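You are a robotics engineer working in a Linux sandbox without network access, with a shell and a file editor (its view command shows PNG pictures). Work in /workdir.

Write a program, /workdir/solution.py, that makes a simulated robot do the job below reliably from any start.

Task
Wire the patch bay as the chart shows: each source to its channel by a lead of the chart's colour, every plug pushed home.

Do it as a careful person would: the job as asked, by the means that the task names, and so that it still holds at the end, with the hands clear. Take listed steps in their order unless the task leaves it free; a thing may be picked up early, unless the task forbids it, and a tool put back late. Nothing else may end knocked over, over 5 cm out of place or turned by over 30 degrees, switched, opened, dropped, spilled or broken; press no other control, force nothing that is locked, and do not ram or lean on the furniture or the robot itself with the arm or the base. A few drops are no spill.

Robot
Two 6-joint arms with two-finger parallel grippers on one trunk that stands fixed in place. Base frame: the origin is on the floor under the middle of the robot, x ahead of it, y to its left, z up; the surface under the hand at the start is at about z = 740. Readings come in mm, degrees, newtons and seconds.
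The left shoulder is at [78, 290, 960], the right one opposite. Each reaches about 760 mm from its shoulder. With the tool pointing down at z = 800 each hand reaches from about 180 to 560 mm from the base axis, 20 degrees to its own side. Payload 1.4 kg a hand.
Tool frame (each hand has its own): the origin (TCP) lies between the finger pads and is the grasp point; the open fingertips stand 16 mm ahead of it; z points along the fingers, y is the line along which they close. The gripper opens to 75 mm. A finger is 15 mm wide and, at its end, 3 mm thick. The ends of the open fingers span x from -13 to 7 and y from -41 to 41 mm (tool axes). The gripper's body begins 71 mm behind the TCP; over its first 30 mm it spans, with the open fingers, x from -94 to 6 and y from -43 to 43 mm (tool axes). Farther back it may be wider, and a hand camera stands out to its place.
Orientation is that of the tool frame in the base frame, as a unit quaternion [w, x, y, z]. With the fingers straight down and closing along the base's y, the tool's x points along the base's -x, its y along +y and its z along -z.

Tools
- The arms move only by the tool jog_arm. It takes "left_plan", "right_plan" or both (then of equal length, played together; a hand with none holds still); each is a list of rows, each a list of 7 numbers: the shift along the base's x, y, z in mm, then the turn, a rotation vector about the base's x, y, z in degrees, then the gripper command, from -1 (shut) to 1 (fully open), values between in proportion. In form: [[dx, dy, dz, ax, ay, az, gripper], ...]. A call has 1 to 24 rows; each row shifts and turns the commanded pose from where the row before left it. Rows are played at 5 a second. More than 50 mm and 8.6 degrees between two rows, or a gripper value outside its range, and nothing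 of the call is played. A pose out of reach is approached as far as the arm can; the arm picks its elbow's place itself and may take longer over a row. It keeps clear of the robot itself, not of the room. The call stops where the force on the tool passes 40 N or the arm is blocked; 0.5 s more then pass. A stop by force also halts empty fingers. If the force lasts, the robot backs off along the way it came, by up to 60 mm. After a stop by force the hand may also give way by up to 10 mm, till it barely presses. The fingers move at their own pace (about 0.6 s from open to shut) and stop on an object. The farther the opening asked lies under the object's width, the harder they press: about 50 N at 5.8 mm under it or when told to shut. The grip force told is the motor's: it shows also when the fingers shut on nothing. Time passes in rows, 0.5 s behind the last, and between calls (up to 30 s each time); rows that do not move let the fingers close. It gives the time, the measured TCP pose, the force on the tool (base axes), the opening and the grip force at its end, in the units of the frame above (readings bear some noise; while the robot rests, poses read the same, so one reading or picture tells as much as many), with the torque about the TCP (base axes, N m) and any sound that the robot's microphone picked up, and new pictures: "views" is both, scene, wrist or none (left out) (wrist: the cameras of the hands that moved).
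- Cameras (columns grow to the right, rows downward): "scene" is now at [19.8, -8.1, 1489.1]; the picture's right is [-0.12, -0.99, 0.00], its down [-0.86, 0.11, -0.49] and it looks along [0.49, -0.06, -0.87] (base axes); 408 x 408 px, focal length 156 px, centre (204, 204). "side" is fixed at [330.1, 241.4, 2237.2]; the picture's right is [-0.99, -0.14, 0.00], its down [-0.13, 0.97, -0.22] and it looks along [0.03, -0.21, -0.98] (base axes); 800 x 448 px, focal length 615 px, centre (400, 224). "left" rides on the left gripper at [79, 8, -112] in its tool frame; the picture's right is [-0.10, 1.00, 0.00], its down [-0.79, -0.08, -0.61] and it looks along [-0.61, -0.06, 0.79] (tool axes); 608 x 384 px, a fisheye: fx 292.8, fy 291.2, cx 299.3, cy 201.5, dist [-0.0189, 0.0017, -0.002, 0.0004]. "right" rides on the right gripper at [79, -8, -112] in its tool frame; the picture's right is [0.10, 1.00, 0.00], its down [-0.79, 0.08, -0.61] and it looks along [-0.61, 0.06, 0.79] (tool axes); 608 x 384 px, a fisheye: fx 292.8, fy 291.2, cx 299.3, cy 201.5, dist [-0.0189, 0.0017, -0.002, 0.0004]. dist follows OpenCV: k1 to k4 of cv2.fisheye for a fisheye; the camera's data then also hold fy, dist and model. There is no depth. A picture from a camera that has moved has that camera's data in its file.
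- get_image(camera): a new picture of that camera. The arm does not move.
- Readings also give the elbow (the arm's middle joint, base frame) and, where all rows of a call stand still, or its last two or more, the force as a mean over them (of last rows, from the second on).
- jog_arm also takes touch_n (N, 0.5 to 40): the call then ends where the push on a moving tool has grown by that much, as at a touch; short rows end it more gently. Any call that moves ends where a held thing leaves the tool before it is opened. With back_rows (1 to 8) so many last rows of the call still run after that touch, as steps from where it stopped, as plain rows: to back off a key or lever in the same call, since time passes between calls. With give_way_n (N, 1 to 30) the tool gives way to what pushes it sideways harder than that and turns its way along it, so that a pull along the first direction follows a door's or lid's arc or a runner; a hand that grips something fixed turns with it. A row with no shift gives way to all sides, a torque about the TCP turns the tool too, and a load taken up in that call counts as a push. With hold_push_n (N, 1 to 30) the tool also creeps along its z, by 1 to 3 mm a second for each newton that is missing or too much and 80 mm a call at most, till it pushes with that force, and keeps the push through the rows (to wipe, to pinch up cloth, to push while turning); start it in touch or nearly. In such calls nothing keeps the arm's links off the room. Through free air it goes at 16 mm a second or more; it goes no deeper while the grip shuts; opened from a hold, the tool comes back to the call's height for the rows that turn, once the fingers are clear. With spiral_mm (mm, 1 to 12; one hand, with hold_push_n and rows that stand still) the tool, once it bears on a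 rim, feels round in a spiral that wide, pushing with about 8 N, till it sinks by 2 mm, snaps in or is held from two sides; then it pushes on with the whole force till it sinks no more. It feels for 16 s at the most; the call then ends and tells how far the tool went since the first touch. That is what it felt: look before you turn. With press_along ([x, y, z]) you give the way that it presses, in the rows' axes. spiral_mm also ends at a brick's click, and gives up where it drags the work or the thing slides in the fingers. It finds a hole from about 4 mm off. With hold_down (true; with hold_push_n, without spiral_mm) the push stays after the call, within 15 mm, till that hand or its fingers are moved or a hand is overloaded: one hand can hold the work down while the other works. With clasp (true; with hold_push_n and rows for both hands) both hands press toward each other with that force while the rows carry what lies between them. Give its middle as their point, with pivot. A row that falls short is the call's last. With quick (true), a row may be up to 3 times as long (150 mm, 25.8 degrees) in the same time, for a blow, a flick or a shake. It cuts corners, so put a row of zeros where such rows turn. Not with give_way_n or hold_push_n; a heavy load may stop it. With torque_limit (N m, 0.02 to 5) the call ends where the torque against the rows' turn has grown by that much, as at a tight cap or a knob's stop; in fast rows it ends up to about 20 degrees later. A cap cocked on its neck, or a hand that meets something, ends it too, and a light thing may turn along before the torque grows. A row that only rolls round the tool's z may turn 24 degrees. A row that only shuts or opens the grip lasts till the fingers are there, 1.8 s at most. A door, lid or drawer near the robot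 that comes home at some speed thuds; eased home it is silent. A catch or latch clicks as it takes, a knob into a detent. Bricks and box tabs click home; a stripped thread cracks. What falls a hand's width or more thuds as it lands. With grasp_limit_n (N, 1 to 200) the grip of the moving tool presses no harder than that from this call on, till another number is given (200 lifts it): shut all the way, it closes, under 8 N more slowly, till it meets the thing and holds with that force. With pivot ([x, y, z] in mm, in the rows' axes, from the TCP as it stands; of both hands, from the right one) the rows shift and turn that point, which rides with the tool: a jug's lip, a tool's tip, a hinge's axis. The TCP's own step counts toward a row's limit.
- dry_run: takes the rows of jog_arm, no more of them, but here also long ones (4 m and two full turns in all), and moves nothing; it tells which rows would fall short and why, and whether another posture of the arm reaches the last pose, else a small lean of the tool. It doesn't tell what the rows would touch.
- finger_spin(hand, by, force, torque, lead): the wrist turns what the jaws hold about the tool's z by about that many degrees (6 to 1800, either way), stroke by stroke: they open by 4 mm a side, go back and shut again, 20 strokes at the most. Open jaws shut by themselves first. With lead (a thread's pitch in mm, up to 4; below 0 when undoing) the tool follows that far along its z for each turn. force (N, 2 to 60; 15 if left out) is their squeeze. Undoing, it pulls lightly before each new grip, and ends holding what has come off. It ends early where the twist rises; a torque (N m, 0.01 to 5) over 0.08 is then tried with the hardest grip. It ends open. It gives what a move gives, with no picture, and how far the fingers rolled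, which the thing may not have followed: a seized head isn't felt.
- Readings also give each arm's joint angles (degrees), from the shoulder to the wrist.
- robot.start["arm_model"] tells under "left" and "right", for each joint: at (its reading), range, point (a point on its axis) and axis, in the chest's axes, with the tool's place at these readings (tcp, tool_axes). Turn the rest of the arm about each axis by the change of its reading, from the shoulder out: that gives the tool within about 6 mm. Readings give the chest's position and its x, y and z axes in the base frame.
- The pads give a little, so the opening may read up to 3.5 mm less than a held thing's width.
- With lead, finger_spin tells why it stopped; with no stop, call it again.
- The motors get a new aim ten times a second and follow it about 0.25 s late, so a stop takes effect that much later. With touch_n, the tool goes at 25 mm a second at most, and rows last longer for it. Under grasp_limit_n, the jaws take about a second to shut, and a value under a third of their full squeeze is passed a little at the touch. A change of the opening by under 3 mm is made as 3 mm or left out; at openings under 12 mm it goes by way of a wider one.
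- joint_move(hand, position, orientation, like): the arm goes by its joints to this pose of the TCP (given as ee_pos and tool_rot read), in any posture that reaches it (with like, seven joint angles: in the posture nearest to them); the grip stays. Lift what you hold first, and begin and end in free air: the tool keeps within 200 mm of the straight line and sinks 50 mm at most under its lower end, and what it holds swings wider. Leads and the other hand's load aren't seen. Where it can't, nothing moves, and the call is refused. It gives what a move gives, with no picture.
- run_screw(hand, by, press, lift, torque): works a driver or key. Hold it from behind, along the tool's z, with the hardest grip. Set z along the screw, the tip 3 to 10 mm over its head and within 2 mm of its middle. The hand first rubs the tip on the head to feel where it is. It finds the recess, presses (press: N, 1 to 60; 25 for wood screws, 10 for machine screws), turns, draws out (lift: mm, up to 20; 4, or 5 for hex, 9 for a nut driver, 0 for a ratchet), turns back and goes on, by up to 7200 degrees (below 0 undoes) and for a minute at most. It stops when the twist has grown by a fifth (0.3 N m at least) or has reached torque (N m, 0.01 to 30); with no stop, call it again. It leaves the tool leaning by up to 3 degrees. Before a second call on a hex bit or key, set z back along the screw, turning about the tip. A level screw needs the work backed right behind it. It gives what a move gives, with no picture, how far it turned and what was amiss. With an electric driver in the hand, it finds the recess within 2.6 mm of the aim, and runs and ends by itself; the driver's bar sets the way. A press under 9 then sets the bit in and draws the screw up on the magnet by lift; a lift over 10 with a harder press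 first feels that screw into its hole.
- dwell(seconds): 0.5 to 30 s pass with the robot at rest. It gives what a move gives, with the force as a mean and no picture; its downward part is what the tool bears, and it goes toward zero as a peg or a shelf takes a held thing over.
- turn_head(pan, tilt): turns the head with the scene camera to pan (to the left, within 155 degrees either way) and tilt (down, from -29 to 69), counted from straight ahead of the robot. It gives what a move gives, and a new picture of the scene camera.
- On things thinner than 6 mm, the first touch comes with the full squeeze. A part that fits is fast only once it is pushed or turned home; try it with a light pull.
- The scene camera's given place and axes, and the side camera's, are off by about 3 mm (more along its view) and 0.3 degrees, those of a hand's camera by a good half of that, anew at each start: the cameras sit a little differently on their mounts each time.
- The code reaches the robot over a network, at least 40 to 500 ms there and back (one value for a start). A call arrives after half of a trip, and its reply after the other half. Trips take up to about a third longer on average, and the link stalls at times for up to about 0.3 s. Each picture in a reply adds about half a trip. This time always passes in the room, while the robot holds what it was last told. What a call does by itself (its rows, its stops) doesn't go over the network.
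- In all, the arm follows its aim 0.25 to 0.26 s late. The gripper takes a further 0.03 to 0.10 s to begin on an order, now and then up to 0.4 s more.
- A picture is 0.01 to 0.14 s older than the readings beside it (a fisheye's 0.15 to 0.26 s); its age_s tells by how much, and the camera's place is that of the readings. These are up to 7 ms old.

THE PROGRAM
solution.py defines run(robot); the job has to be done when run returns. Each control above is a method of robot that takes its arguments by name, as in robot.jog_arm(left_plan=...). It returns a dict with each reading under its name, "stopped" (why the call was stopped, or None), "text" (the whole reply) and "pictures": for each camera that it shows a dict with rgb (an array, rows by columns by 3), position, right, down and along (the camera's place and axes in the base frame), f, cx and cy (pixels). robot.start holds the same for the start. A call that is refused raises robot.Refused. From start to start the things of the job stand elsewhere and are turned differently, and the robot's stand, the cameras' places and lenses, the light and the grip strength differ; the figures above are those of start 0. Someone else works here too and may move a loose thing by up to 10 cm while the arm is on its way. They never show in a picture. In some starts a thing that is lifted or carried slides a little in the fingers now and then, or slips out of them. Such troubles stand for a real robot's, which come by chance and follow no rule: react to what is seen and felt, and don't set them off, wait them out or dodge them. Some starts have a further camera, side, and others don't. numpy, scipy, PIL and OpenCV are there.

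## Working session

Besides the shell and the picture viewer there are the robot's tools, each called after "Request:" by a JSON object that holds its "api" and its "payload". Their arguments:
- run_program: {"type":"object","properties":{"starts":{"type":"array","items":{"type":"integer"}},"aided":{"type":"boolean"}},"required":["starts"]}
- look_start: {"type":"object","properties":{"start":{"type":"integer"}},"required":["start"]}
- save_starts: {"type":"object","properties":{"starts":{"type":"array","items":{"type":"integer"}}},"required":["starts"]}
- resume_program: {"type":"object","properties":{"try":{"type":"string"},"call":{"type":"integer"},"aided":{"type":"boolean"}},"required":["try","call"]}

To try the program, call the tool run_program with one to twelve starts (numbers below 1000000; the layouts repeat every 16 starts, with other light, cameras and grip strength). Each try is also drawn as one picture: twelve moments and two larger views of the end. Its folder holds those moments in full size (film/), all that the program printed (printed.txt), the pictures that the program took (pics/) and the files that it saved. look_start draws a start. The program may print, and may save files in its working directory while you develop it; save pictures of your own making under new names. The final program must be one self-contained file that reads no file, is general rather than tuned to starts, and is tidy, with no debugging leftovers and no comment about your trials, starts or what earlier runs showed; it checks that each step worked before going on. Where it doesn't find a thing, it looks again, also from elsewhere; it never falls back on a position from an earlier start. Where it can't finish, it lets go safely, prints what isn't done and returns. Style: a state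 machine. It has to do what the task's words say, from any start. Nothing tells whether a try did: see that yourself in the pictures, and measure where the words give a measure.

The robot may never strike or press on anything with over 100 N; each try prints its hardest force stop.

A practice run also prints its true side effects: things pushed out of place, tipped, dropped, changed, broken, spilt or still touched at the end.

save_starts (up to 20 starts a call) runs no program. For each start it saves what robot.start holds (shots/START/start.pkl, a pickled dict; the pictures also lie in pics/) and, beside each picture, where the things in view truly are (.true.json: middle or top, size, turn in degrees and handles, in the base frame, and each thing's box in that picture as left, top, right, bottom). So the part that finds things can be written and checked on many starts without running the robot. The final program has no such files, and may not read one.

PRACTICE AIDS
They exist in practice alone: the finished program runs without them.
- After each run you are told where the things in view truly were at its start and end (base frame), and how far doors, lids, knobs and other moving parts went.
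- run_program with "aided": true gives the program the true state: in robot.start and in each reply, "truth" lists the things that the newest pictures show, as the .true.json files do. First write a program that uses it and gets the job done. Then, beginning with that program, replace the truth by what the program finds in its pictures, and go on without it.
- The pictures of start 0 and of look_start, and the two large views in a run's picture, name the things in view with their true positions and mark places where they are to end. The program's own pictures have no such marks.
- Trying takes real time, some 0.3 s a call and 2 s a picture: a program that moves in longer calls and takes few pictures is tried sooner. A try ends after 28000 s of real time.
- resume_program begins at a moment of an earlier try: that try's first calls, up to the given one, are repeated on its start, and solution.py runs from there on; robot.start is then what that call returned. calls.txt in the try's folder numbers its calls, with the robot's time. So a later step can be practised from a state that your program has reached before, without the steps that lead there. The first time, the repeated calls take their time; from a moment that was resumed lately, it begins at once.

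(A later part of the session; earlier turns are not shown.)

```bash
cd /workdir; python3 work/sum.py 028 650 653 647 | cut -c1-900
```

```text
== 028_start647 
  [23] L3r+0 (-127,70,84)>(-112,-112,-62) e6 s34/36 D31 mate(-127,-60,-64) [59] U5l+0 (-127,-60,-64) held(x3 p2.1 b3.9) e3 s26/35/36 D32 
  [89] L4r+0 (-116,-208,87)>(-112,-156,-62) e6 s25/33/33 D31 mate(-112,-100,-56) [126] U2l+0 (-112,-100,-56) !!132:PICK: the left arm: stopped in row 5 (left hand): the force on the too!! mate(-112,-104,-54) [138] U2r+0 (-112,-104,-54)g0,10 e3 s24/35/33 D31 
  [171] L5l-47 (-31,295,-111)g0,20>(-124,-105,-60) e4 s20/29/35 D32 D31 mate(-111,-113,-54) [211] U7r+0 (-111,-113,-54)g0,10 e3 s22/30/33 D31 
  [239] L6r+0 (81,-320,96)g0,-10>(-90,-244,-62) e4 s25/35/35 D30 mate(-114,-186,-62) [274] U4l+0 (-114,-186,-62) held(x-0 p1.9 b3.9) e3 s31/36 D32 
  [306] U6l+0 (-160,228,-58)>(-124,-149,-60) !!311:PICK: the left arm: stopped in row 3 (left hand): the force on the too!! 
  [316] U6l+0 (-157,230,-57)g0,-10>(-124,-149,-60) held(x3 p1.6 b4.4) e3 s29/35 D31 mate(-120,-170,-64) [348] L8l+0 (-120,-170,-64) held(x-2 p2.0 b4.3) e5 s24/34/34 D31 
  [383] L7r+47 SHIFTl (216,308,-67)g48,7,20>(-90,-288,-62) bot(-7 q0.8) held(x4 p-5.7 b3.9) 
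  [414] L7r+47 (5,-310,97)g0,-10>(-90,-288,-62) e3 s25 !!444:SEAT: the right arm: stopped in row 8 (right hand): the force on the t!! D25 D28 D30 mate(-112,-239,-66) [476] U9r+0 (-112,-239,-66) e3 s22/32 !!497:SEAT: the right arm: stopped in row 10 (right hand): the arm was block!! D30 
  [505] L9r+47 SHIFTr (-159,354,54)g48,21,0>(-90,-376,-62) !!506:PICK: the yellow plug isn't where it was!! 
  [514] L9r+47 SHIFTl (-158,351,55)g20,0,0>(-90,-376,-62) held(x3 p23.9 b2.3) 
  [539] L9r+47 (-144,280,82)>(-90,-376,-62) e3 s21/32/32 D30 D30 mate(-113,-296,-77) [580] U8r+0 (-113,-296,-77) e4 s21/33/31 D30 
  [609] L1l+0 (45,333,3)>(-90,376,62) held(x4 p1.7 b3.7) e4 s18/23/28/27 D23 D22 D33 mate(-133,315,65) [667] U3l+0 (-133,315,65) e3 s25/36/36 D32 
  [696] L2l-47 SHIFTr (171,-278,137)g35,-14,-40>(-90,332,62) held(x1 p8.7 b0.4) 
  [725] L2l-47 SHIFTl (-167,13,56)g5,0,0>(-90,332,62) held(x-0 p40.7 b4.3) 
  [753] L2l-47 (-138,305,-75)>(-90,332,62) bot(8 q0.7) bot(-7 q0.8) e5 s24/34/36 D32 D31 mate(-31,175,45) mate(-53,142,57) mate(-20,173,49) mate(-18,172,49) mate(-17,172,49) mate(-18,172,49) mate(-18,173,49) UNPLUG s37 
  [877] L2l-47 (-13,266,-54)>(-90,332,62) e6 s14/15/16/17/16 D11 !!919:CHECK: the bay's front doesn't show!! D10 D32 D30 mate(-101,299,61) [946] U1l+0 (-101,299,61) bot(6 q0.5) e3 s23/28/30/36 D29 !!984:CHECK: the bay's front doesn't show!! D29 !!1007:SHOVE: the right arm: stopped in row 3 (left hand): the held thing lef!! !!1015:CHECK: the bay's front doesn't show!! D31 
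  INSPECT !!1031:The bay is wired as the chart shows.!! END t=2746 real=5386
== 028_start650 
  [23] L6r+0 (-121,84,108)>(-124,60,60) e3 s24/35/35 D31 mate(-125,74,65) [59] U4r+0 (-125,74,65) bot(-10 q0.8) held(x7 p3.8 b7.3) e6 s23/33/33 D30 
  [96] L4r+47 (-98,-148,98)>(-112,-155,-62) held(x6 p1.4 b5.8) e3 s26/33 !!122:SEAT: the right arm: stopped in row 7 (right hand): the force on the t!! D30 mate(-144,-120,-75) [131] U2l+0 (-144,-120,-75) held(x-1 p1.6 b3.7) e4 s21/25/33/33 D31 
  [166] L5l+0 (-15,307,-82)>(-123,-104,-60) e3 s31/33 D30 mate(-118,-119,-56) [202] U7r+0 (-118,-119,-56) e4 s23/29/32/32 D30 
  [235] L3l+0 (-135,257,-97)>(-90,287,62) !!237:PICK: the blue plug isn't where it was!! 
  [242] L3l+0 (-125,256,-127)g0,30>(-90,287,62) held(x1 p0.6 b3.9) e3 s24/30/35 D31 mate(-123,232,65) [274] U5r+0 (-123,232,65) bot(-10 q0.7) bot(6 q0.5) held(x8 p1.7 b5.8) e3 s23/31/34 D30 
  [312] L1l+0 (47,307,-95)g0,10>(-90,375,62) e3 s25/35/34 D31 mate(-133,287,86) [347] U3r+0 (-133,287,86) [350] U3l+0 (-126,304,83)g0,-10 e5 s32/32 D30 
  [384] L7r+47 (-66,-184,35)>(-90,-287,-62) bot(6 q0.6) e5 s24/31/32 D30 D31 mate(-106,-238,-61) [428] U9r+0 (-106,-238,-61) bot(10 q0.7) bot(-9 q0.8) bot(10 q0.8) held(x12 p1.5 b4.5) !!447:PICK: the yellow plug sits badly in the fingers!! mate(-115,-238,-71) [460] U9r+0 (-115,-238,-71)g0,-10 bot(8 q0.8) bot(-6 q0.8) e3 s22/31 !!492:SEAT: the right arm: stopped in row 10 (right hand): the arm was block!! D30 
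  [500] L8r+0 (30,-279,92)g0,-10>(-90,-331,-62) bot(10 q0.6) bot(-8 q0.8) bot(6 q0.7) held(x5 p0.8 b6.5) e3 s19/28 !!540:SEAT: the right arm: stopped in row 17 (right hand): the arm was block!! D31 mate(-123,-290,-64) [549] U6r+0 (-123,-290,-64) e3 s26/34 !!574:SEAT: the right arm: stopped in row 10 (right hand): the arm was block!! D31 
  [582] U8r+0 SHIFTl (160,290,-72)g48,0,10>(-90,-331,-62) SEARCH SEARCH SEARCH SEARCH SEARCH SEARCH 
  [741] L2l-47 SHIFTr (114,-354,88)g5,-14,0>(-90,331,62) 
  [744] L2l-47 SHIFTr (118,-346,86)g20,-14,-10>(-90,331,62) 
  [745] L2l-47 SHIFTr (119,-354,86)g20,-21,0>(-90,331,62) bot(10 q0.7) held(x2 p23.0 b1.5) 
  [781] L2l-47 (-122,-201,-67)>(-90,331,62) bot(-8 q0.8) bot(-9 q0.8) bot(7 q0.8) held(x8 p1.2 b3.8) e6 s24/32/32 D31 D30 mate(-112,306,58) [836] U1l+0 (-112,306,58) e6 s28/34 !!862:SEAT: the left arm: stopped in row 11 (left hand): the arm was blocked!! D31 
  INSPECT 6:27 !!881:Not done: source 8 lacks its yellow plug; channel 9 lacks its yellow plug!! END t=2596 real=5448
== 028_start653 
  [24] U4r+0 (-132,-20,79)>(-124,-61,-60) e3 s32/33 D31 mate(-128,-79,-66) [57] L6l+0 (-128,-79,-66) held(x1 p1.6 b2.6) e3 s23/33/32 D31 
  [88] L5l+0 (-139,177,-81)>(-106,200,62) held(x3 p-0.1 b3.0) e5 s29/34 D31 mate(-107,158,58) [121] U7r+0 (-107,158,58) e2 s23/31/34 D31 
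  [153] L4r+47 (-61,-172,111)g0,-10>(-124,149,60) e3 s15/20/31/32 D31 D30 mate(-129,184,54) [191] U2r+0 (-129,184,54) !!194:PICK: the red plug isn't where it was!! mate(-125,182,56) [200] U2l+0 (-125,182,56) !!201:PICK: the red plug isn't where it was!! mate(-124,181,57) [206] U2r+0 (-124,181,57)g0,-10 !!208:PICK: the red plug isn't where it was!! mate(-124,182,56) [214] U2l+0 (-124,182,56)g0,-10 !!215:PICK: the red plug isn't where it was!! mate(-124,181,57) [220] U2r+0 (-124,181,57)g0,10 !!223:PICK: the red plug isn't where it was!! mate(-125,182,56) [229] U2l+0 (-125,182,56)g-7,0 !!230:PICK: the red plug isn't where it was!! mate(-123,180,58) UNPLUG !!240:UNPLUG: the left arm: stopped in row 1 (left hand): the force on the t!! D30 [245] U2r+0 (-123,180,58)g-7,0 !!248:PICK: the red plug isn't where it was!! mate(-124,180,58) [254] U2l+0 (-124,180,58)g7,0 !!255:PICK: the red plug isn't 
  [290] U9r+0 (-9,-327,79)>(-102,-281,-60) e3 s23/26/31/34 D30 mate(-109,-294,-60) [326] L7r-47 (-109,-294,-60) bot(8 q0.8) e6 s26 !!357:SEAT: the right arm: stopped in row 13 (right hand): the force on the !! D28 D31 D31 
  [386] L8r+0 (109,-325,103)g0,-20>(-90,-332,-61) e3 s20/33/33 D31 mate(-130,-279,-68) [423] U6r+0 (-130,-279,-68) e3 s26/33/33 D31 
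  [454] L3l+0 (-165,176,-152)g0,40>(-90,288,62) held(x-1 p0.9 b2.7) e5 s28/34/35 D31 mate(-123,179,75) [491] U5l+0 SHIFTl (-123,179,75)g5,0,0 !!498:PICK: the fingers didn't close on the plug alone!! mate(-129,172,80) [503] U5l+0 SHIFTr (-129,172,80)g35,0,0 held(x6 p10.1 b5.7) mate(-134,229,85) [526] U5r+0 (-134,229,85) e3 s25/33/33 !!556:SEAT: the left arm: the arm would meet the other arm!! !!561:RECOVER: the left arm: the arm would meet the other arm!! !!566:RECOVER: the left arm: the arm would meet the other arm!! !!571:RECOVER: the left arm: the arm would meet the other arm!! D31 
  [580] L9r+47 SHIFTl (152,353,-122)g5,14,20>(-102,-281,-60) held(x6 p40.8 b-4.4) 
  [613] L9r+47 (-124,260,64)>(-102,-281,-60) e7 s26/33/33 D30 D30 mate(-116,-307,-60) [659] U8r+0 (-116,-307,-60) bot(8 q0.8) e3 s22/32/31 D30 
  [695] L1l+0 (31,295,-101)g0,10>(-90,376,62) held(x4 p2.1 b3.6) e4 s19/25/27/27/29 D26 D26 D31 mate(-116,310,63) [754] U3l+0 (-116,310,63) bot(-6 q0.7) held(x2 p-2.2 b4.2) e7 s24/34/35 D31 
  [797] U1l+0 SHIFTr (232,-300,97)g48,-7,-40>(-90,376,62) bot(6 q0.7) 
  [835] U1l+0 (-104,265,60)>(-90,376,62) bot(-7 q0.7) bot(6 q0.6) e3 s26/32/36 D32 mate(-89,265,81) [875] L2r+0 (-89,265,81) bot(-9 q0.7) e2 s35/34 D31 
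  INSPECT !!924:Not done: source 2 lacks its red plug!! END t=2712 real=4906
```

View /workdir/runs/028_start650/film.png

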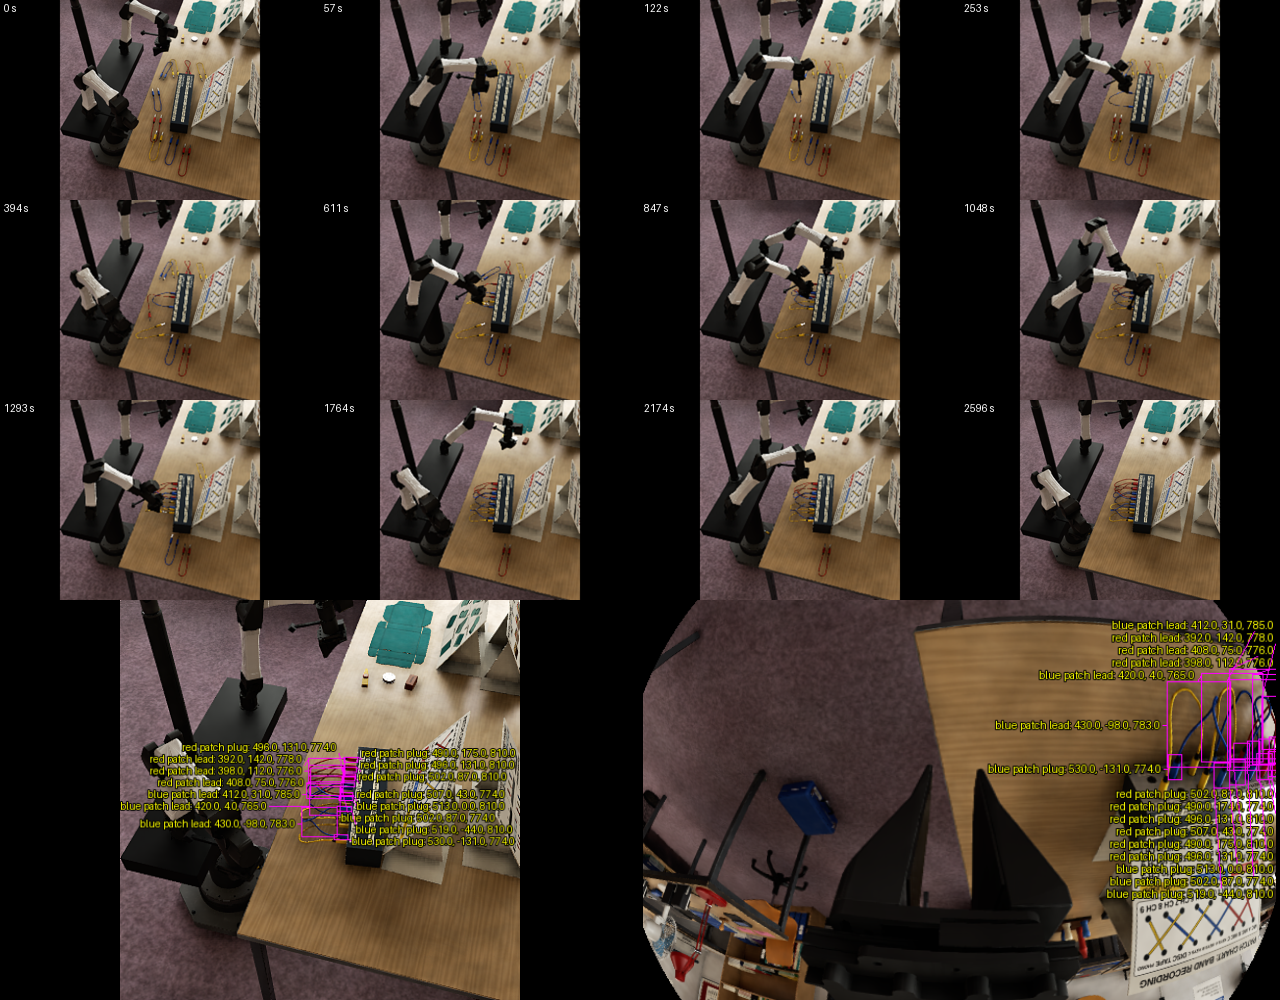

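```bash
cd /workdir && awk -F'[[ ]' '$2>=582 && $2<=612' runs/028_start650/out.txt | cut -c1-260; cat work/t60.py; grep CHART runs/028_start650/out.txt | cut -c1-20,400-
```

```text
[582 1552s]   r view_jack/travel/move/follow [410.3  43.7 902.1] [ 1.9 43.9 -1.1] lag [ 0.9  1.   1.1 -0.8 -0.2  1.4] F [-0.09, -1.03, 1.26] w 20.8 PIC  
[582 1552s] DEPTH 5 30.61498622203237
[582 1552s] STATE plan_state
[582 1552s] MOVE U8r+0 left yellow SHIFT from (160,290,-72) grip (48.0, 0, 10.0) cost 10.0 land (-90,-331,-62) cpu 7.4
[582 1552s] STATE pick_state
[583 1565s]   r step_aside/travel/move/follow [ 304.1 -481.3 1011.3] [-15.6  15.6  -0.7] lag [-0.6  0.7  0.   1.4 -1.2 -1.1] F [-3.2, 3.6, -3.6] w 20.8   
[584 1568s]   l pick_state/travel/move/follow [446.9 309.3 891.8] [-54.   43.1  -2.7] lag [ 0.7 -0.2 -2.1  0.4 -2.3 -1.1] F [-3.8, -0.9, -0.8] w 31.9   
[585 1572s]   l pick_state/travel/move/follow [643.5 299.  793.5] [-59.2  46.1  -1.1] lag [ 0.6 -0.3  2.5 -3.1  0.2  1.2] F [-0.79, 0.61, 1.84] w 31.9 PIC  
[586 1574s]   l pick_state/pick/shut_at/settle [637.  303.9 763.3] [-59.6  46.2  -0.9] lag [-0.3 -0.8  3.3 -3.5 -1.6  1.7] F [-2.3, -0.9, 3.0] w 31.9   
[587 1577s]   l pick_state/pick/shut_at/settle [633.2 303.1 759.6] [-59.7  46.3  -2.1] lag [-0.2 -1.3  3.3 -4.2 -1.   1.7] F [-9.4, -2.3, 2.5] w 31.9   
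[588 1578s]   l pick/shut_at/move/follow [641.9 303.2 763.8] [-59.6  47.1  -0.2] lag [ 0.4 -1.9  4.1 -4.6 -1.1  1.4] F [-2.8, 0.4, 2.9] w 31.9   
[589 1580s]   l pick_state/pick/shut_at/press [641.1 300.2 761.6] [-60.   47.7  -1.6] lag [ 0.3  0.2  3.1 -1.3  0.5  0.5] F [-10.1, -1.0, 6.2] w 31.9   
[590 1581s]   l pick_state/pick/shut_at/grip [643.3 301.6 761. ] [-60.   47.6  -0.7] lag [ 0.3  0.2  2.8 -0.5  0.3  0.6] F [-8.52, -1.52, 4.86] w 11.8 PIC  
[590 1581s] BOTTOM [-3.7  0.5 -3. ] pitch -5.4 yaw -0.1 q 0.80 slid -2.7
[591 1583s]   l pick_state/pick/follow/feel_way [633.6 297.5 768.5] [-59.8  45.8  -3.3] lag [ 0.6 -4.8  3.  -1.8  0.6  1.8] F [9.4, 2.9, -2.4] w 11.8   
[592 1584s]   l pick_state/pick/follow/feel_way [633.3 294.9 778. ] [-59.6  45.6  -3.4] lag [ 0.6 -4.7  2.9 -2.1  0.5  1.7] F [8.05, 1.94, -2.53] w 11.8 PIC  
[592 1584s] PICKED yellow [647.4 288.6 748.2] -69 (48.0, 0, 10.0) w 11.8 [-3.   0.5 -3.1] pitch -5.0 yaw -0.1 q 0.80 bite 4.5
[592 1584s] STATE shift_state
[593 1589s]   l carry/move/follow/feel_way [630.9 296.3 813.1] [-59.3  44.2  -4.8] lag [ 0.3 -3.9  3.  -1.   0.4  0.5] F [-0.5, -0.4, -1.9] w 11.8   
[594 1590s]   l carry/move/follow/feel_way [622.9 301.6 872.8] [-56.6  45.   -4.1] lag [-0.2 -1.7  0.1 -2.1  0.4  1.9] F [8.5, 2.2, 0.8] w 11.8   
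[595 1591s]   l carry/move/follow/feel_way [610.8 307.6 918.8] [-48.7  47.7  -4.2] lag [-0.  -1.9  0.2 -3.1  1.1  2.5] F [7.4, 2.4, 1.6] w 11.8   
[596 1592s]   l carry/move/follow/feel_way [599.6 318.5 980.2] [-37.8  52.2  -2.8] lag [ 0.3 -1.4  0.3 -2.8  2.1  2.9] F [5.4, 1.6, 2.2] w 11.8   
[597 1596s]   l shift_state/carry/move/follow [ 424.4  229.6 1165.2] [-11.   51.6  -1.6] lag [ 1.6  1.8 -4.3 -0.7  3.1  0.3] F [-3.2, 1.2, -4.1] w 11.8   
[598 1600s]   l shift_state/carry/move/follow [ 439.4 -108.  1120.3] [-46.   57.8  -2.9] lag [ 0.6  2.  -5.6  2.   2.3 -0.2] F [-5.1, 5.2, -4.9] w 11.8   
[599 1605s]   l shift_state/carry/move/follow [ 438.8 -136.4 1086. ] [-50.1  53.   -1.9] lag [ 0.6  3.8 -7.7  3.1  0.9 -1.4] F [-5.94, 7.12, -5.64] w 11.8   
[600 1610s]   l shift_state/lay/move/follow [393.7  51.9 945. ] [16.4 48.3 -1.4] lag [-0.2  2.4 -5.4  4.9  3.3  1.7] F [-3.1, 3.4, -2.4] w 11.8   
[601 1615s]   l shift_state/lay/move/follow [370.1 238.3 790.3] [76.2 45.2 -0.4] lag [-0.3  1.9 -4.2  5.7  2.1  0.2] F [0.1, -0.7, 2.3] w 11.8   
[602 1616s]   l shift_state/put_down/move/follow [368.4 241.6 754.9] [77.  46.3 -0.4] lag [-0.4  3.1 -3.6  2.5  1.2  2.4] F [-4.5, -2.1, 13.2] w 11.8   
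[603 1617s]   l shift_state/put_down [370.6 244.2 756.9] [76.1 47.7 -2.3] lag [-0.3  1.  -1.9  2.6 -0.7  0.4] F [0.6, -5.8, 8.8] w 12.1   
[604 1619s]   l shift_state/put_down/grip [376.3 242.8 757.6] [75.2 48.  -3.6] lag [-0.3  1.3 -2.3  4.7 -1.4  1.3] F [1.15, -5.35, 8.18] w 26.0   
[605 1621s]   l shift_state/put_down/follow/feel_way [370.9 240.6 791. ] [77.8 45.6 -1.5] lag [-0.2 -0.3 -5.2  7.4 -0.1  1.8] F [-0.7, -0.1, -1.9] w 26.4   
[606 1622s]   l travel/move/follow/feel_way [369.4 238.9 838. ] [78.2 43.8 -5. ] lag [-0.4  0.8 -5.8  7.6 -0.1  0.4] F [-0.9, 0.5, -0.7] w 26.4   
[607 1623s]   l travel/move/follow/feel_way [369.5 238.8 896.8] [76.1 42.7 -4.6] lag [ 0.   1.3 -6.   6.9 -0.3 -1. ] F [-1.0, 0.6, -2.6] w 26.4   
[608 1625s]   l travel/move/follow/feel_way [373.5 187.  900.3] [48.9 24.2 -3. ] lag [ 0.6  2.2 -5.6  4.1  0.8 -0.9] F [-4.2, 1.0, -1.2] w 26.4   
[609 1626s]   l travel/move/follow/feel_way [378.5 136.4 910.9] [22.1  6.7 -2.2] lag [ 1.5  1.5 -4.9  4.8  0.8 -1.6] F [-3.7, 2.6, -1.0] w 26.4   
[610 1629s]   l travel/move/follow/feel_way [376.9  98.  921.8] [ 1.  -7.3 -2. ] lag [ 1.   1.9 -5.1  3.3  1.1 -1. ] F [-5.86, 3.4, -1.49] w 0.0 PIC  
[610 1629s] LEADS r(674,-336,87)/(642,-340,101)
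[611 1633s]   l look_from/travel/move/follow [402.7 253.9 920.9] [  1.  -10.   -1.2] lag [ 0.2  1.3 -2.5  2.5  2.2 -1. ] F [-6.73, 0.71, -1.3] w 0.0 PIC  
[611 1633s] LEADS r(674,-336,87)/(642,-340,101)
[612 1637s]   l look_from/travel/move/follow [403.2 263.9 919.9] [ 36.2 -10.2  -3. ] lag [ 0.1 -0.7 -1.9  2.1  0.9  0.4] F [6.41, -0.05, 0.63] w 0.0 PIC  
[612 1637s] LEADS r(674,-336,87)/(642,-340,101)
[612 1637s] LAID l (48.0, 0, 10) bend 29 (-115,269,75)>() (-115,-32,-75)>()
[612 1637s] STATE plan_state
[612 1637s] STATE search_state
exec(open('/workdir/work/dbg.py').read())
ims=[]
for a in sys.argv[3:]:
    s,c=a.split(':'); run=s if '_' in s else sys.argv[1]+'_start'+s
    for r in load(run,{int(c)}):
        if r['kind']=='call' and r['view'] is not None: ims.append(upright_pic(r['view'],'%s %s %s'%(a,r['hand'][0],r['who'][-2:][0]),float(sys.argv[2])))
sheet(ims,max(3,int(2.4/float(sys.argv[2]))))
[14 54s] CHART [Wire
```

```bash
cd /workdir && awk -F'[[ ]' '$2>=188 && $2<=204' runs/028_start653/out.txt | cut -c1-260; awk -F'[[ ]' '$2>=233 && $2<=245' runs/028_start653/out.txt | cut -c1-260; cat work/dbg.py
```

```text
[188 592s]   r check_state/release/follow [399.7 -15.8 844.4] [-0.3 46.  47.9] lag [-0.4 -1.1  0.2  1.  -0.6 -0.7] F [2.06, 2.4, -3.07] w 20.5 PIC  
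[188 592s] DEPTH 12 30.903426481984468
[189 598s]   r view_jack/travel/move/follow [356.4 144.4 899.3] [-3.3 42.   1.6] lag [ 0.2  1.1 -0.7  0.2  1.1  0.2] F [-0.8, -3.04, 0.43] w 20.5 PIC  
[189 598s] DEPTH 12 30.47963985982227
[189 598s] STATE plan_state
[189 598s] STATE find_mate_state
[190 605s]   r step_aside/travel/move/follow [ 299.6 -482.9 1007.1] [-15.3  15.5  -0.3] lag [-0.3  1.  -1.6  1.4 -1.1 -0.7] F [-3.4, 3.0, -2.6] w 20.5   
[191 608s]   l look_from/travel/move/follow [362.6 133.8 926.7] [ -0.4 -10.7   0.2] lag [ 0.4  0.4  0.5 -0.2 -0.6  0.8] F [-5.1, 2.76, -0.87] w 0.0 PIC  
[191 608s] LEADS y(423,-347,76)/(462,-356,76) b(543,-352,99)/(582,-345,100) r(709,-334,100)/(667,-333,94) y(664,295,-127)/(628,314,-125) r(497,271,-106)/(536,265,-104) b(272,225,-168)/(292,165,-159) r(332,170,50)
[191 608s] MATE L4 PLAN ['(-129,184,54)']
[191 608s] STATE plan_state
[191 608s] MOVE U2r+0 right red  from (-129,184,54) grip (42.0, 0, 0) cost 3.0  cpu 0.1
[191 608s] STATE pick_state
[192 614s]   l step_aside/travel/move/follow [ 300.6  480.9 1009.1] [15.  14.3  0.1] lag [-0.6  0.7 -0.5 -1.3 -1.  -0.7] F [-3.7, -2.4, -1.5] w 0.0   
[193 617s]   r pick_state/travel/move/follow [312.2 -61.5 932.2] [28.9 30.8 -0.3] lag [ 0.5  0.5 -1.6 -1.   1.3  0.7] F [-0.9, -2.8, -1.0] w 27.5   
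[194 620s]   r pick_state/travel/move/follow [323.2 170.9 807. ] [52.1 42.3  0.1] lag [ 0.   1.3  0.3 -0.9 -0.8 -0.7] F [-0.32, -0.32, 2.06] w 27.5 PIC  
[194 620s] PRINT PICK: the red plug isn't where it was
[194 620s] STATE recover_state
[195 623s]   r recover_state/relax [324.  172.9 808.1] [53.  42.9 -0.2] lag [ 0.   0.1 -0.1  0.1 -0.1 -0.1] F [1.3, 1.2, 0.2] w 27.5   
[196 624s]   r recover_state/relax [323.5 172.  807.2] [53.  42.9 -0.4] lag [-0.   0.1 -0.3  0.1 -0.1 -0.1] F [1.3, 3.3, 0.1] w 27.5   
[197 626s]   r recover_state/grip [323.5 172.  807.2] [53.  42.9 -0.4] lag [-0.   0.1 -0.3  0.1 -0.1 -0.1] F [1.78, 3.02, -0.14] w 27.5   
[198 628s]   r recover_state/follow [317.6 173.7 851.8] [53.8 42.5 -0.6] lag [ 0.1 -1.8 -1.2  1.  -1.  -0.7] F [-0.6, -0.7, -3.5] w 27.5   
[198 628s] STATE plan_state
[198 628s] STATE find_mate_state
[199 633s]   r step_aside/travel/move/follow [ 299.5 -482.8 1006.1] [-15.2  15.4  -0.1] lag [-0.2  0.9 -1.7  1.5 -0.9 -0.6] F [-2.3, 2.0, -2.3] w 27.5   
[200 636s]   l look_from/travel/move/follow [362.9 174.9 925.2] [ -0.3 -10.2   0.1] lag [ 0.1  1.2 -1.1  0.4 -0.7  0.5] F [-5.2, 2.24, -1.43] w 0.0 PIC  
[200 636s] LEADS y(423,-347,76)/(462,-356,76) b(543,-352,99)/(582,-345,100) r(709,-334,100)/(667,-333,94) y(664,295,-127)/(628,314,-125) b(276,224,-169)/(296,164,-159) r(540,264,-106)/(501,270,-105) r(336,167,53)
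[200 636s] MATE L4 PLAN ['(-125,182,56)']
[200 636s] STATE plan_state
[200 636s] MOVE U2l+0 left red  from (-125,182,56) grip (42.0, 0, 0) cost 3.0  cpu 0.1
[200 636s] STATE pick_state
[201 643s]   l pick_state/travel/move/follow [330.9 161.9 798.8] [52.6 41.4  0.1] lag [ 0.2  1.4 -0.1 -0.2  1.2  1. ] F [0.26, 0.04, 1.7] w 28.0 PIC  
[201 643s] PRINT PICK: the red plug isn't where it was
[201 643s] STATE recover_state
[202 645s]   l recover_state/relax [333.4 161.  799.4] [53.5 41.6 -1.1] lag [ 0.1  0.2 -0.   0.   0.2  0.1] F [0.2, -0.6, 1.1] w 28.0   
[203 646s]   l recover_state/relax [334.2 161.7 799.6] [53.3 41.8 -1.1] lag [ 0.1  0.  -0.   0.1 -0.   0.1] F [0.8, -0.6, -0.2] w 28.0   
[204 648s]   l recover_state/grip [334.2 161.7 799.6] [53.3 41.8 -1.1] lag [ 0.1  0.  -0.   0.1 -0.   0.1] F [0.51, -0.99, -0.11] w 28.0   
[233 738s]   l recover_state/grip [332.7 165.7 799. ] [52.8 42.1 -7.9] lag [ 0.   0.  -0.4  0.4 -0.1  0.2] F [0.55, -0.85, -0.84] w 28.0   
[234 740s]   l recover_state/follow [333.1 162.  860.8] [52.6 41.5 -9. ] lag [ 0.3 -0.5 -1.6  1.5  1.2  0.7] F [1.4, 0.9, -2.1] w 28.0   
[234 740s] STATE plan_state
[234 740s] STATE find_mate_state
[235 745s]   l look_from/travel/move/follow [369.7 176.7 924.4] [ 0.  -9.8 -0.2] lag [-0.1  1.3 -1.1  0.8 -0.6 -0.4] F [-5.68, 1.8, -1.14] w 0.0 PIC  
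[235 745s] LEADS y(423,-347,76)/(462,-356,76) b(543,-352,99)/(582,-345,100) r(709,-334,100)/(667,-333,94) r(539,271,-94)/(499,275,-102) b(276,219,-166)/(298,161,-156) y(663,304,-127)/(626,322,-125) r(338,166,55)
[235 745s] MATE L4 PLAN ['(-123,180,58)']
[235 745s] STATE plan_state
[235 745s] STATE unplug_state
[236 751s]   l view_jack/travel/move/follow [355.9  78.3 892.9] [ -3.1  41.1 -46.9] lag [ 0.4  0.5  0.6 -0.9  1.2  0.8] F [0.25, 1.01, 3.13] w 21.0 PIC  
[237 755s]   l regrip/reach_for/move/follow [424.2  71.7 817.1] [ -4.9  42.8 -46.4] lag [-0.1  0.5 -0.7 -1.  -0.2 -0.2] F [-2.8, 0.6, 3.2] w 24.0   
[238 758s]   l unplug_state/regrip/reach_for/settle [423.2  50.2 800.1] [ -4.   43.  -46.3] lag [ 0.5  1.5 -1.2 -1.3  0.2  1. ] F [-5.04, 3.62, 5.25] w 23.9 PIC  
[239 761s]   l unplug_state/regrip/reach_for/settle [437.4  48.  798. ] [ -4.9  51.3 -45.1] lag [ 1.2  3.4 -3.4  2.3 -4.4  2.3] F [-19.3, 11.8, 16.5] w 23.8   
[240 762s]   l unplug_state/regrip/grip [436.9  40.4 798.2] [ -5.1  50.4 -46.7] lag [ 0.7  1.6 -0.8  0.5  0.6  1.1] F [-17.66, 11.24, 15.53] w 12.6 PIC stopped in row 1 (left hand): the force on the tool passed its limit at 40 N (the readings are from after th
[240 762s] PRINT UNPLUG: the left arm: stopped in row 1 (left hand): the force on the tool passed its limit at 40 N (the readings are from after the stop); the commanded pose is now the measured one
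[240 762s] STATE recover_state
[241 765s]   l recover_state/relax [436.8  39.9 798.4] [ -4.9  50.3 -46.8] lag [-0.1  0.  -0.   0.  -0.1 -0. ] F [1.36, -0.77, -0.28] w 0.0   
[242 766s]   l recover_state/relax [434.9  40.9 796.6] [ -4.4  49.5 -46.9] lag [ 0.1 -0.  -0.2 -0.1  0.1 -0.1] F [1.8, -0.9, -0.6] w 0.0   
[243 768s]   l recover_state/release/grip [436.8  44.6 795.7] [ -6.5  52.  -44.4] lag [ 0.   0.  -0.5  0.1 -0.4  1. ] F [-2.76, 0.75, 2.06] w 20.0   
[244 770s]   l recover_state/release/follow [413.8  85.  853.1] [ -5.4  51.5 -44.2] lag [-0.3 -1.   0.1  0.3 -1.3 -0.9] F [2.37, -2.09, -3.23] w 21.0 PIC  
[244 770s] STATE check_state
[245 774s]   l view_jack/travel/move/follow [353.8 136.8 889.3] [-3.2 40.3  0.9] lag [ 0.1  0.7  0.1 -0.5  0.1 -1.5] F [0.02, 0.51, 1.9] w 21.0 PIC  
[245 774s] DEPTH 12 29.99355365833685
[245 774s] STATE plan_state
[245 774s] MOVE U2r+0 right red  from (-123,180,58) grip (42.0, -7, 0) cost 5.5  cpu 0.1
[245 774s] STATE pick_state
import sys,pickle,glob,time,types,zlib,os
src=''.join(open(f).read() for f in sorted(glob.glob('/workdir/src/[a-y]_*.py')))
exec(compile(src,'sol','exec'))
np.set_printoptions(precision=2,suppress=True,linewidth=200)
_m=types.ModuleType('sol'); sys.modules['sol']=_m; _m.__dict__.update(globals())
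def _unpack(v,d):
    v.__dict__.update(d); v.rgb=cv2.imdecode(np.frombuffer(d['rgb'],np.uint8),1); v.layers={'clear':cv2.imdecode(np.frombuffer(d['layers']['clear'],np.uint8),0).astype(np.float32)}
View.__setstate__=_unpack
def load(run,calls=None):
    d=run if '/' in run else glob.glob(f'/workdir/runs/{run}*')[0]; f=open(d+'/log.pkl','rb')
    while True:
        try: r=pickle.load(f)
        except Exception: return
        if calls is None or r['call'] in calls: yield r
def state(run,call=10**9): return pickle.loads(zlib.decompress([r['blob'] for r in load(run) if r['kind']=='state' and r['call']<=call][-1]))
def qmat(q): return Rotation.from_quat([q[1],q[2],q[3],q[0]]).as_matrix()
def draw(view,plug,size=50,k=5,label=None):
    uv,n,w=plug_edges(view,plug.centre,plug.axis,14); c=np.round(view.project(plug.centre)).astype(int)
    big=cv2.copyMakeBorder(view.rgb,200,200,200,200,0); c=np.clip(c,-100,[700,480])
    im=cv2.resize(big[200+c[1]-size:200+c[1]+size,200+c[0]-size:200+c[0]+size],None,fx=k,fy=k,interpolation=cv2.INTER_CUBIC)
    im=(255*(im/255.)**0.7).astype(np.uint8)
    pin,_=outline(view.camera.origin,plug.centre,plug.axis,(17,47),(3.2,3.2),6)
    for p,ww in list(zip(uv,w))+[(p,-1) for p in view.project(pin)]:
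        if ww: cv2.circle(im,tuple(np.round((p-c+size+0.5)*k-0.5).astype(int).tolist()),1,(0,255,0) if ww>0 else (255,0,255),-1)
    im=im[::-1,::-1].copy()
    if label: cv2.putText(im,label,(3,14),0,0.5,(0,255,255),1)
    return im
def upright_pic(view,label='',k=1.0):
    im=cv2.resize(view.rgb[::-1,::-1],None,fx=k,fy=k,interpolation=cv2.INTER_AREA if k<1 else cv2.INTER_CUBIC); cv2.putText(im,str(label),(3,16),0,0.55,(0,255,255),2); return im
def sheet(ims,cols,name='/workdir/work/m.png'):
    ims=list(ims)
    while len(ims)%cols: ims.append(np.zeros_like(ims[0]))
    cv2.imwrite(name,np.vstack([np.hstack(ims[i:i+cols]) for i in range(0,len(ims),cols)])[...,::-1])
```

```bash
cd /workdir && timeout 200 python3 work/t60.py 028 1.0 653:191 653:194 653:201 650:592 650:610 650:611 && cat src/c_plug.py src/e_table.py
```

```text
# ---------------------------------------------------------------------------
# Plugs: outline fit
# ---------------------------------------------------------------------------

def outline(eye, centre, axis, ends, radii, count):
    """Closed outline, as seen from eye, of cones given by arrays of centres and axes.

    Gives the points and, for each, how far round it lies from the side facing the eye.
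    """
    offset = eye - centre
    level = np.sum(offset * axis, -1, keepdims=True)
    across = offset - level * axis
    distance = np.maximum(np.linalg.norm(across, axis=-1, keepdims=True), max(radii) + 0.5)
    near = unit(across)
    side = np.cross(axis, near)
    limb = np.arccos(np.mean(radii) / distance)
    arc = np.linspace(1, -1, count + 2)[1:-1]
    run = np.linspace(0, 1, count)
    rear = np.where(level < ends[0], np.pi - arc * (np.pi - limb), arc * limb)
    front = np.where(level > ends[1], np.pi + arc * (np.pi - limb), -arc * limb)
    angle = np.concatenate([rear, -limb + 0 * run, front, limb + 0 * run], -1)
    share = np.concatenate([0 * run, run, 0 * run + 1, run[::-1]])
    station = ends[0] + share * (ends[1] - ends[0])
    radius = radii[0] + share * (radii[1] - radii[0])
    spokes = np.cos(angle)[..., None] * near[..., None, :] + np.sin(angle)[..., None] * side[..., None, :]
    return centre[..., None, :] + station[:, None] * axis[..., None, :] + radius[:, None] * spokes, angle


def outward(uv):
    """Outward normals of closed pixel outlines."""
    tangent = np.roll(uv, -1, -2) - np.roll(uv, 1, -2)
    normal = unit(np.stack([tangent[..., 1], -tangent[..., 0]], -1))
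    sense = np.sum(normal * (uv - uv.mean(-2, keepdims=True)), (-1, -2), keepdims=True)
    return normal * np.sign(sense)


def plug_edges(view, centre, axis, count):
    """Pixels, normals (leading out of the colour) and weights of the outlines of body, black boot and cord's start."""
    eye, half, end = view.camera.origin, PLUG_HALF - 0.5, -PLUG_HALF - BOOT_LENGTH
    behind = np.sum((eye - centre) * axis, -1, keepdims=True) < 0
    body, angle = outline(eye, centre, axis, (-half, half), (PLUG_RADIUS - 0.2,) * 2, count)
    boot, _ = outline(eye, centre, axis, (end, -PLUG_HALF), BOOT_RADII[::-1], count // 2)
    cord, _ = outline(eye, centre, axis, (end - 3, end), (CORD_RADIUS,) * 2, count // 2)
    body, boot, cord = map(view.project, (body, boot, cord))
    weights = [1.0 * (np.cos(angle) > -0.7), behind * np.repeat([0.0, 0.6, 0.6, 0.6], count // 2),
               behind * np.repeat([0.0, 0.7, 2.0, 0.7], count // 2)]
    return (np.concatenate([body, boot, cord], -2), np.concatenate([outward(body), -outward(boot), outward(cord)], -2),
            np.concatenate(weights, -1))


def edge_strength(view, colour, uv, normal, reach):
    """How sharply the plug's colour ends at the pixels of an outline."""
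    chroma = view.chroma(colour)
    return np.maximum(sample(chroma, uv - reach * normal) - sample(chroma, uv + reach * normal), 0) / 80


class Plug:
    """A plug's body centre and the direction of its pin."""

    def __init__(self, colour, centre, axis, quality=0.0):
        self.colour, self.centre, self.axis, self.quality = colour, np.array(centre, float), unit(axis), quality

    @property
    def tip(self):
        return self.centre + (PLUG_HALF + PIN_LENGTH) * self.axis

    @property
    def boot(self):
        return self.centre - (PLUG_HALF + BOOT_LENGTH) * self.axis

    @property
    def yaw(self):
        return yaw_of(self.axis)

    def gap(self, other):
        return float(np.linalg.norm(self.centre - other.centre))

    def moved(self, frame):
        return Plug(self.colour, frame(self.centre), frame.axes @ self.axis, self.quality)


def fit_plug(view, guess, across, spread, search=None):
    """Fit a plug's outline to the picture.

    The five unknowns are shifts along the axis, along `across` and square to both (mm), and
    swings of the axis toward those two (degrees). `spread` is how far each may plausibly be
    from the guess; `search` gives, for each, the values to try first.
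    """
    colour = guess.colour
    side = unit(across - np.dot(across, guess.axis) * guess.axis)
    frame = np.array([guess.axis, side, np.cross(guess.axis, side)])
    spread = np.array(spread, float)

    def pose(x):
        return guess.centre + x[..., :3] @ frame, unit(guess.axis + np.radians(x[..., 3:]) @ frame[1:])

    def refine(x):
        count, quality = 14, 0.0
        for reach in (3.0, 2.0, 1.5, 1.5, 1.25):
            uv, normal, weight = plug_edges(view, *pose(x + np.vstack([np.zeros(5), 0.1 * np.eye(5)])), count)
            slope = (np.sum((uv[1:] - uv[0]) * normal[0], -1) / 0.1).T
            offsets = np.arange(-reach, reach + 0.01, 0.25)
            strength = edge_strength(view, colour, uv[0] + offsets[:, None, None] * normal[0], normal[0], 1.0)
            peak = strength.max(0)
            crest = np.maximum(strength - 0.75 * peak, 0) + 1e-9
            error = offsets @ crest / crest.sum(0)
            hidden = weight[0] * ~view.open_to(colour, uv[0])
            usable = (weight[0] - hidden) * view.shows(uv[0])
            trust = usable * np.minimum(peak / 0.2, 1) / (1 + (error / (0.5 * reach)) ** 2) / 0.5 ** 2
            hessian = slope.T @ (slope * trust[:, None]) + np.diag(spread ** -2)
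            x = x + np.linalg.solve(hessian, slope.T @ (trust * error) - x / spread ** 2)
            quality = np.sum(usable * np.minimum(peak / 0.15, 1) * np.exp(-error ** 2) + 0.35 * hidden) / weight[0].sum()
        return quality - 0.005 * np.sum((x / spread) ** 2), quality, x

    starts = np.zeros((1, 5))
    if search is not None:
        trials = np.array(list(itertools.product(*search)), float)
        uv, normal, weight = plug_edges(view, *pose(trials), 6)
        strength = np.sqrt(edge_strength(view, colour, uv, normal, 2.0)) * view.open_to(colour, uv)
        score = np.sum(weight * strength, -1) / weight.sum(-1) - 0.003 * np.sum((trials / spread) ** 2, -1)
        starts = trials[np.argsort(-score)[:3]]
    _, quality, best = max(map(refine, starts), key=lambda result: result[0])
    return Plug(colour, *pose(best), quality)


# ---------------------------------------------------------------------------
# What lies on the table
# ---------------------------------------------------------------------------

def in_bay(bay, point):
    x, y, _ = bay.inverse(point)
    return x > 0 and abs(y) < BAY_LENGTH / 2


def bay_hides(bay, eye, points):
    """Which points lie in, or from the eye behind, the bay and the plugs that stand out of it."""
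    eye, points = bay.inverse(eye), bay.inverse(points)
    hidden = np.zeros(points.shape[:-1], bool)
    for low, high in (((0, -BAY_LENGTH / 2, -10), (400, BAY_LENGTH / 2, BAY_HEIGHT)),
                      ((-2 * PLUG_HALF, JACKS[-1, 1], ROW_HEIGHTS[1]), (0, JACKS[0, 1], ROW_HEIGHTS[0]))):
        ends = (np.array([low, high]) - eye) / (points - eye + 1e-6)[..., None, :]
        hidden |= ends.min(-2).max(-1) < np.minimum(ends.max(-2).min(-1), 1)
    return hidden


def table_shows(view, bay, points, slant=60.0):
    """Which points of the table the picture shows, and steeply enough."""
    steep = unit(view.camera.origin - points)[..., 2] > np.cos(np.radians(slant))
    return steep & view.clear(view.project(points)) & ~bay_hides(bay, view.camera.origin, points)


def tint(view, colour):
    """How clearly each pixel has a lead's colour rather than the table's, from 0 to 1."""
    if "tint " + colour not in view.layers:
        layer = view.layer(colour)
        small = np.clip(cv2.resize(layer, None, fx=0.25, fy=0.25, interpolation=cv2.INTER_AREA) * 255, 12, 255)
        table = cv2.resize(cv2.medianBlur(small.astype(np.uint8), 21), layer.shape[::-1]) / np.float32(255)
        view.layers["tint " + colour] = np.clip((layer - table - 0.03) / 0.25, 0, 1)
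    return view.layers["tint " + colour]


def strands(view, colour):
    """How clearly each pixel belongs to something narrow of a lead's colour, from 0 to 1."""
    if "strands " + colour not in view.layers:
        layer = view.layer(colour)
        around = cv2.medianBlur(np.clip(layer * 160 + 100, 0, 255).astype(np.uint8), 19) / np.float32(160) - 100 / 160
        contrast = np.minimum(layer - around - 0.02, 2 * layer + 0.25 * (colour == "blue"))
        view.layers["strands " + colour] = np.clip(contrast / 0.22, 0, 1) * view.layers["clear"]
    return view.layers["strands " + colour]


def lying_plug(view, guess, search=None):
    """Fit a plug that lies on the table."""
    return fit_plug(view, guess, np.cross(UP, guess.axis), (8, 8, 0.3, 15, 3), search)


def boot_evidence(view, plug):
    """Above zero if the black boot and the cord show behind the plug rather than before it."""
    def darkest(sense):
        points = plug.centre + sense * np.outer([20.5, 23, 25.5], plug.axis)
        return np.log(sample(view.layer("grey"), view.project(points)).mean() + 10)

    def cord(sense):
        points = (plug.centre - 2 * UP + sense * np.array([33, 37, 41, 45])[:, None, None] * plug.axis
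                  + np.outer(np.arange(-5, 6), np.cross(UP, plug.axis)))
        return sample(strands(view, plug.colour), view.project(points)).max(1).mean()

    return darkest(1) - darkest(-1) + 1.5 * (cord(-1) - cord(1))


def find_plugs(view, bay, slant=60.0):
    """The plugs that a picture shows lying on the table."""
    step, eye = 1.5, view.camera.origin
    reach = (eye[2] - TABLE_Z) * np.tan(np.radians(slant))
    xs, ys = np.arange(max(eye[0] - reach, 200), min(eye[0] + reach, 800), step), eye[1] + np.arange(-reach, reach, step)
    grid = np.stack(np.meshgrid(xs, ys, TABLE_Z + PLUG_RADIUS), -1)[:, :, 0]
    uv, shown = view.project(grid), table_shows(view, bay, grid, slant)
    x, y = np.meshgrid(*[np.arange(-18, 19) * step] * 2)
    yaws, plugs = np.arange(0, 180, 15), []
    for colour in COLOURS:
        image, scores = sample(tint(view, colour), uv) * shown, []
        for c, s, _ in map(heading, yaws):
            along, across = np.abs(c * x + s * y), np.abs(c * y - s * x)
            body, ends = (along < 15) & (across < 5.5), (along > 19) & (along < 26) & (across < 6)
            scores.append(cv2.filter2D(image, -1, body / body.sum() - 0.3 * ends / ends.sum()))
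        score, best = np.max(scores, 0), np.argmax(scores, 0)
        for _ in range(12):
            at = np.unravel_index(score.argmax(), score.shape)
            if score[at] < 0.45:
                break
            plug = Plug(colour, grid[at], heading(yaws[best[at]]))
            plug = lying_plug(view, plug)
            evidence = boot_evidence(view, plug)
            plug = lying_plug(view, Plug(colour, plug.centre, plug.axis * np.sign(evidence)))
            offset = grid - grid[at]
            along = offset @ heading(yaws[best[at]])
            score[(np.abs(along) < 26) & (np.sum(offset ** 2, -1) - along ** 2 < 11 ** 2)] = 0
            whole = table_shows(view, bay, plug.centre + np.outer([-20, 20], plug.axis), slant + 3).all()
            if whole and plug.quality > 0.6 and abs(evidence) > 0.25 and not any(plug.gap(other) < 10 for other in plugs):
                plugs.append(plug)
    return [plug for plug in plugs if not in_bay(bay, plug.boot - 45 * plug.axis)]      # those are in jacks, seen end for end


def trace_cord(view, plug):
    """Follow a plug's cord over the table, as far as a cord is long."""
    step, bends = 9.0, np.arange(-36, 37, 6.0)
    own = strands(view, plug.colour)
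    cover = 0.4 * np.max([strands(view, colour) for colour in COLOURS] + [1 - view.layers["clear"]], 0)
    image = cv2.GaussianBlur(np.maximum(own, cover), (0, 0), 0.7)
    paths, yaws, scores = plug.boot[None, None], np.array([plug.yaw + 180]), np.zeros(1)
    for count in range(int(CORD_LENGTH / step)):
        yaws = yaws[:, None] + bends
        stride = step * np.stack([np.cos(np.radians(yaws)), np.sin(np.radians(yaws)), 0 * yaws - 0.18 * (count < 3)], -1)
        points = paths[:, None, None, -1] + stride[:, :, None] * np.array([[0.33], [0.67], [1.0]])
        gains = sample(image, view.project(points)).mean(-1) - 0.25 * (bends / 36) ** 2
        scores, ends = (scores[:, None] + gains).ravel(), points[:, :, -1].reshape(-1, 3)
        order = np.argsort(-scores)[:400]
        _, distinct = np.unique(np.column_stack([ends[order, :2] // 3, yaws.ravel()[order] // 12]), axis=0, return_index=True)
        keep = order[np.sort(distinct)[:60]]
        paths = np.concatenate([paths[keep // len(bends)], ends[keep, None]], 1)
        yaws, scores = yaws.ravel()[keep], scores[keep]
    return paths[0], sample(own, view.project(paths[0]))


class Lead:
    """A lead as it lies or will lie: its plugs on the table, points along its cord, and the jack that holds one end."""

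    def __init__(self, colour, plugs, cord=NOWHERE, jack=None, slant=0.0):
        self.colour, self.plugs, self.cord, self.jack, self.slant = colour, plugs, cord, jack, slant

    @property
    def plug_points(self):
        return np.reshape([np.linspace(plug.boot, plug.tip, 9) for plug in self.plugs], (-1, 3))

    @property
    def points(self):
        return np.vstack([self.cord, self.plug_points])

    def has(self, plug, reach=28.0):
        return self.colour == plug.colour and any(plug.gap(own) < reach for own in self.plugs)

    def matches(self, other):
        """Whether two sightings are of one lead; what was seen aslant is placed less surely."""
        return any(self.has(plug, 58.0 if max(self.slant, other.slant) > 40 else 28.0) for plug in other.plugs)


def find_leads(view, bay):
    """The leads in a picture; a plug whose cord doesn't lead to another makes a lead by itself."""
    plugs = find_plugs(view, bay)
    traces = [trace_cord(view, plug) for plug in plugs]

    def miss(a, b):
        path, strength = traces[a]
        return np.linalg.norm(path[-3:] - plugs[b].boot, axis=1).min() + 60 * max(0.6 - strength.mean(), 0)

    def slant(members):
        return max(np.degrees(np.arccos(unit(view.camera.origin - plug.centre)[2])) for plug in members)

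    pairs = sorted((min(miss(a, b), miss(b, a)), a, b) for a, b in itertools.combinations(range(len(plugs)), 2)
                   if plugs[a].colour == plugs[b].colour)
    leads, free = [], set(range(len(plugs)))
    for distance, a, b in pairs:
        if distance < 32 and {a, b} <= free:
            free -= {a, b}
            members = [plugs[a], plugs[b]]
            leads.append(Lead(plugs[a].colour, members, traces[a if miss(a, b) < miss(b, a) else b][0], slant=slant(members)))
    for a in free:
        path, strength = traces[a]
        seen = np.argmax(np.cumsum(strength - 0.5)) + 1
        if seen >= 3:
            leads.append(Lead(plugs[a].colour, [plugs[a]], path[:seen], slant=slant([plugs[a]])))
    return leads
```

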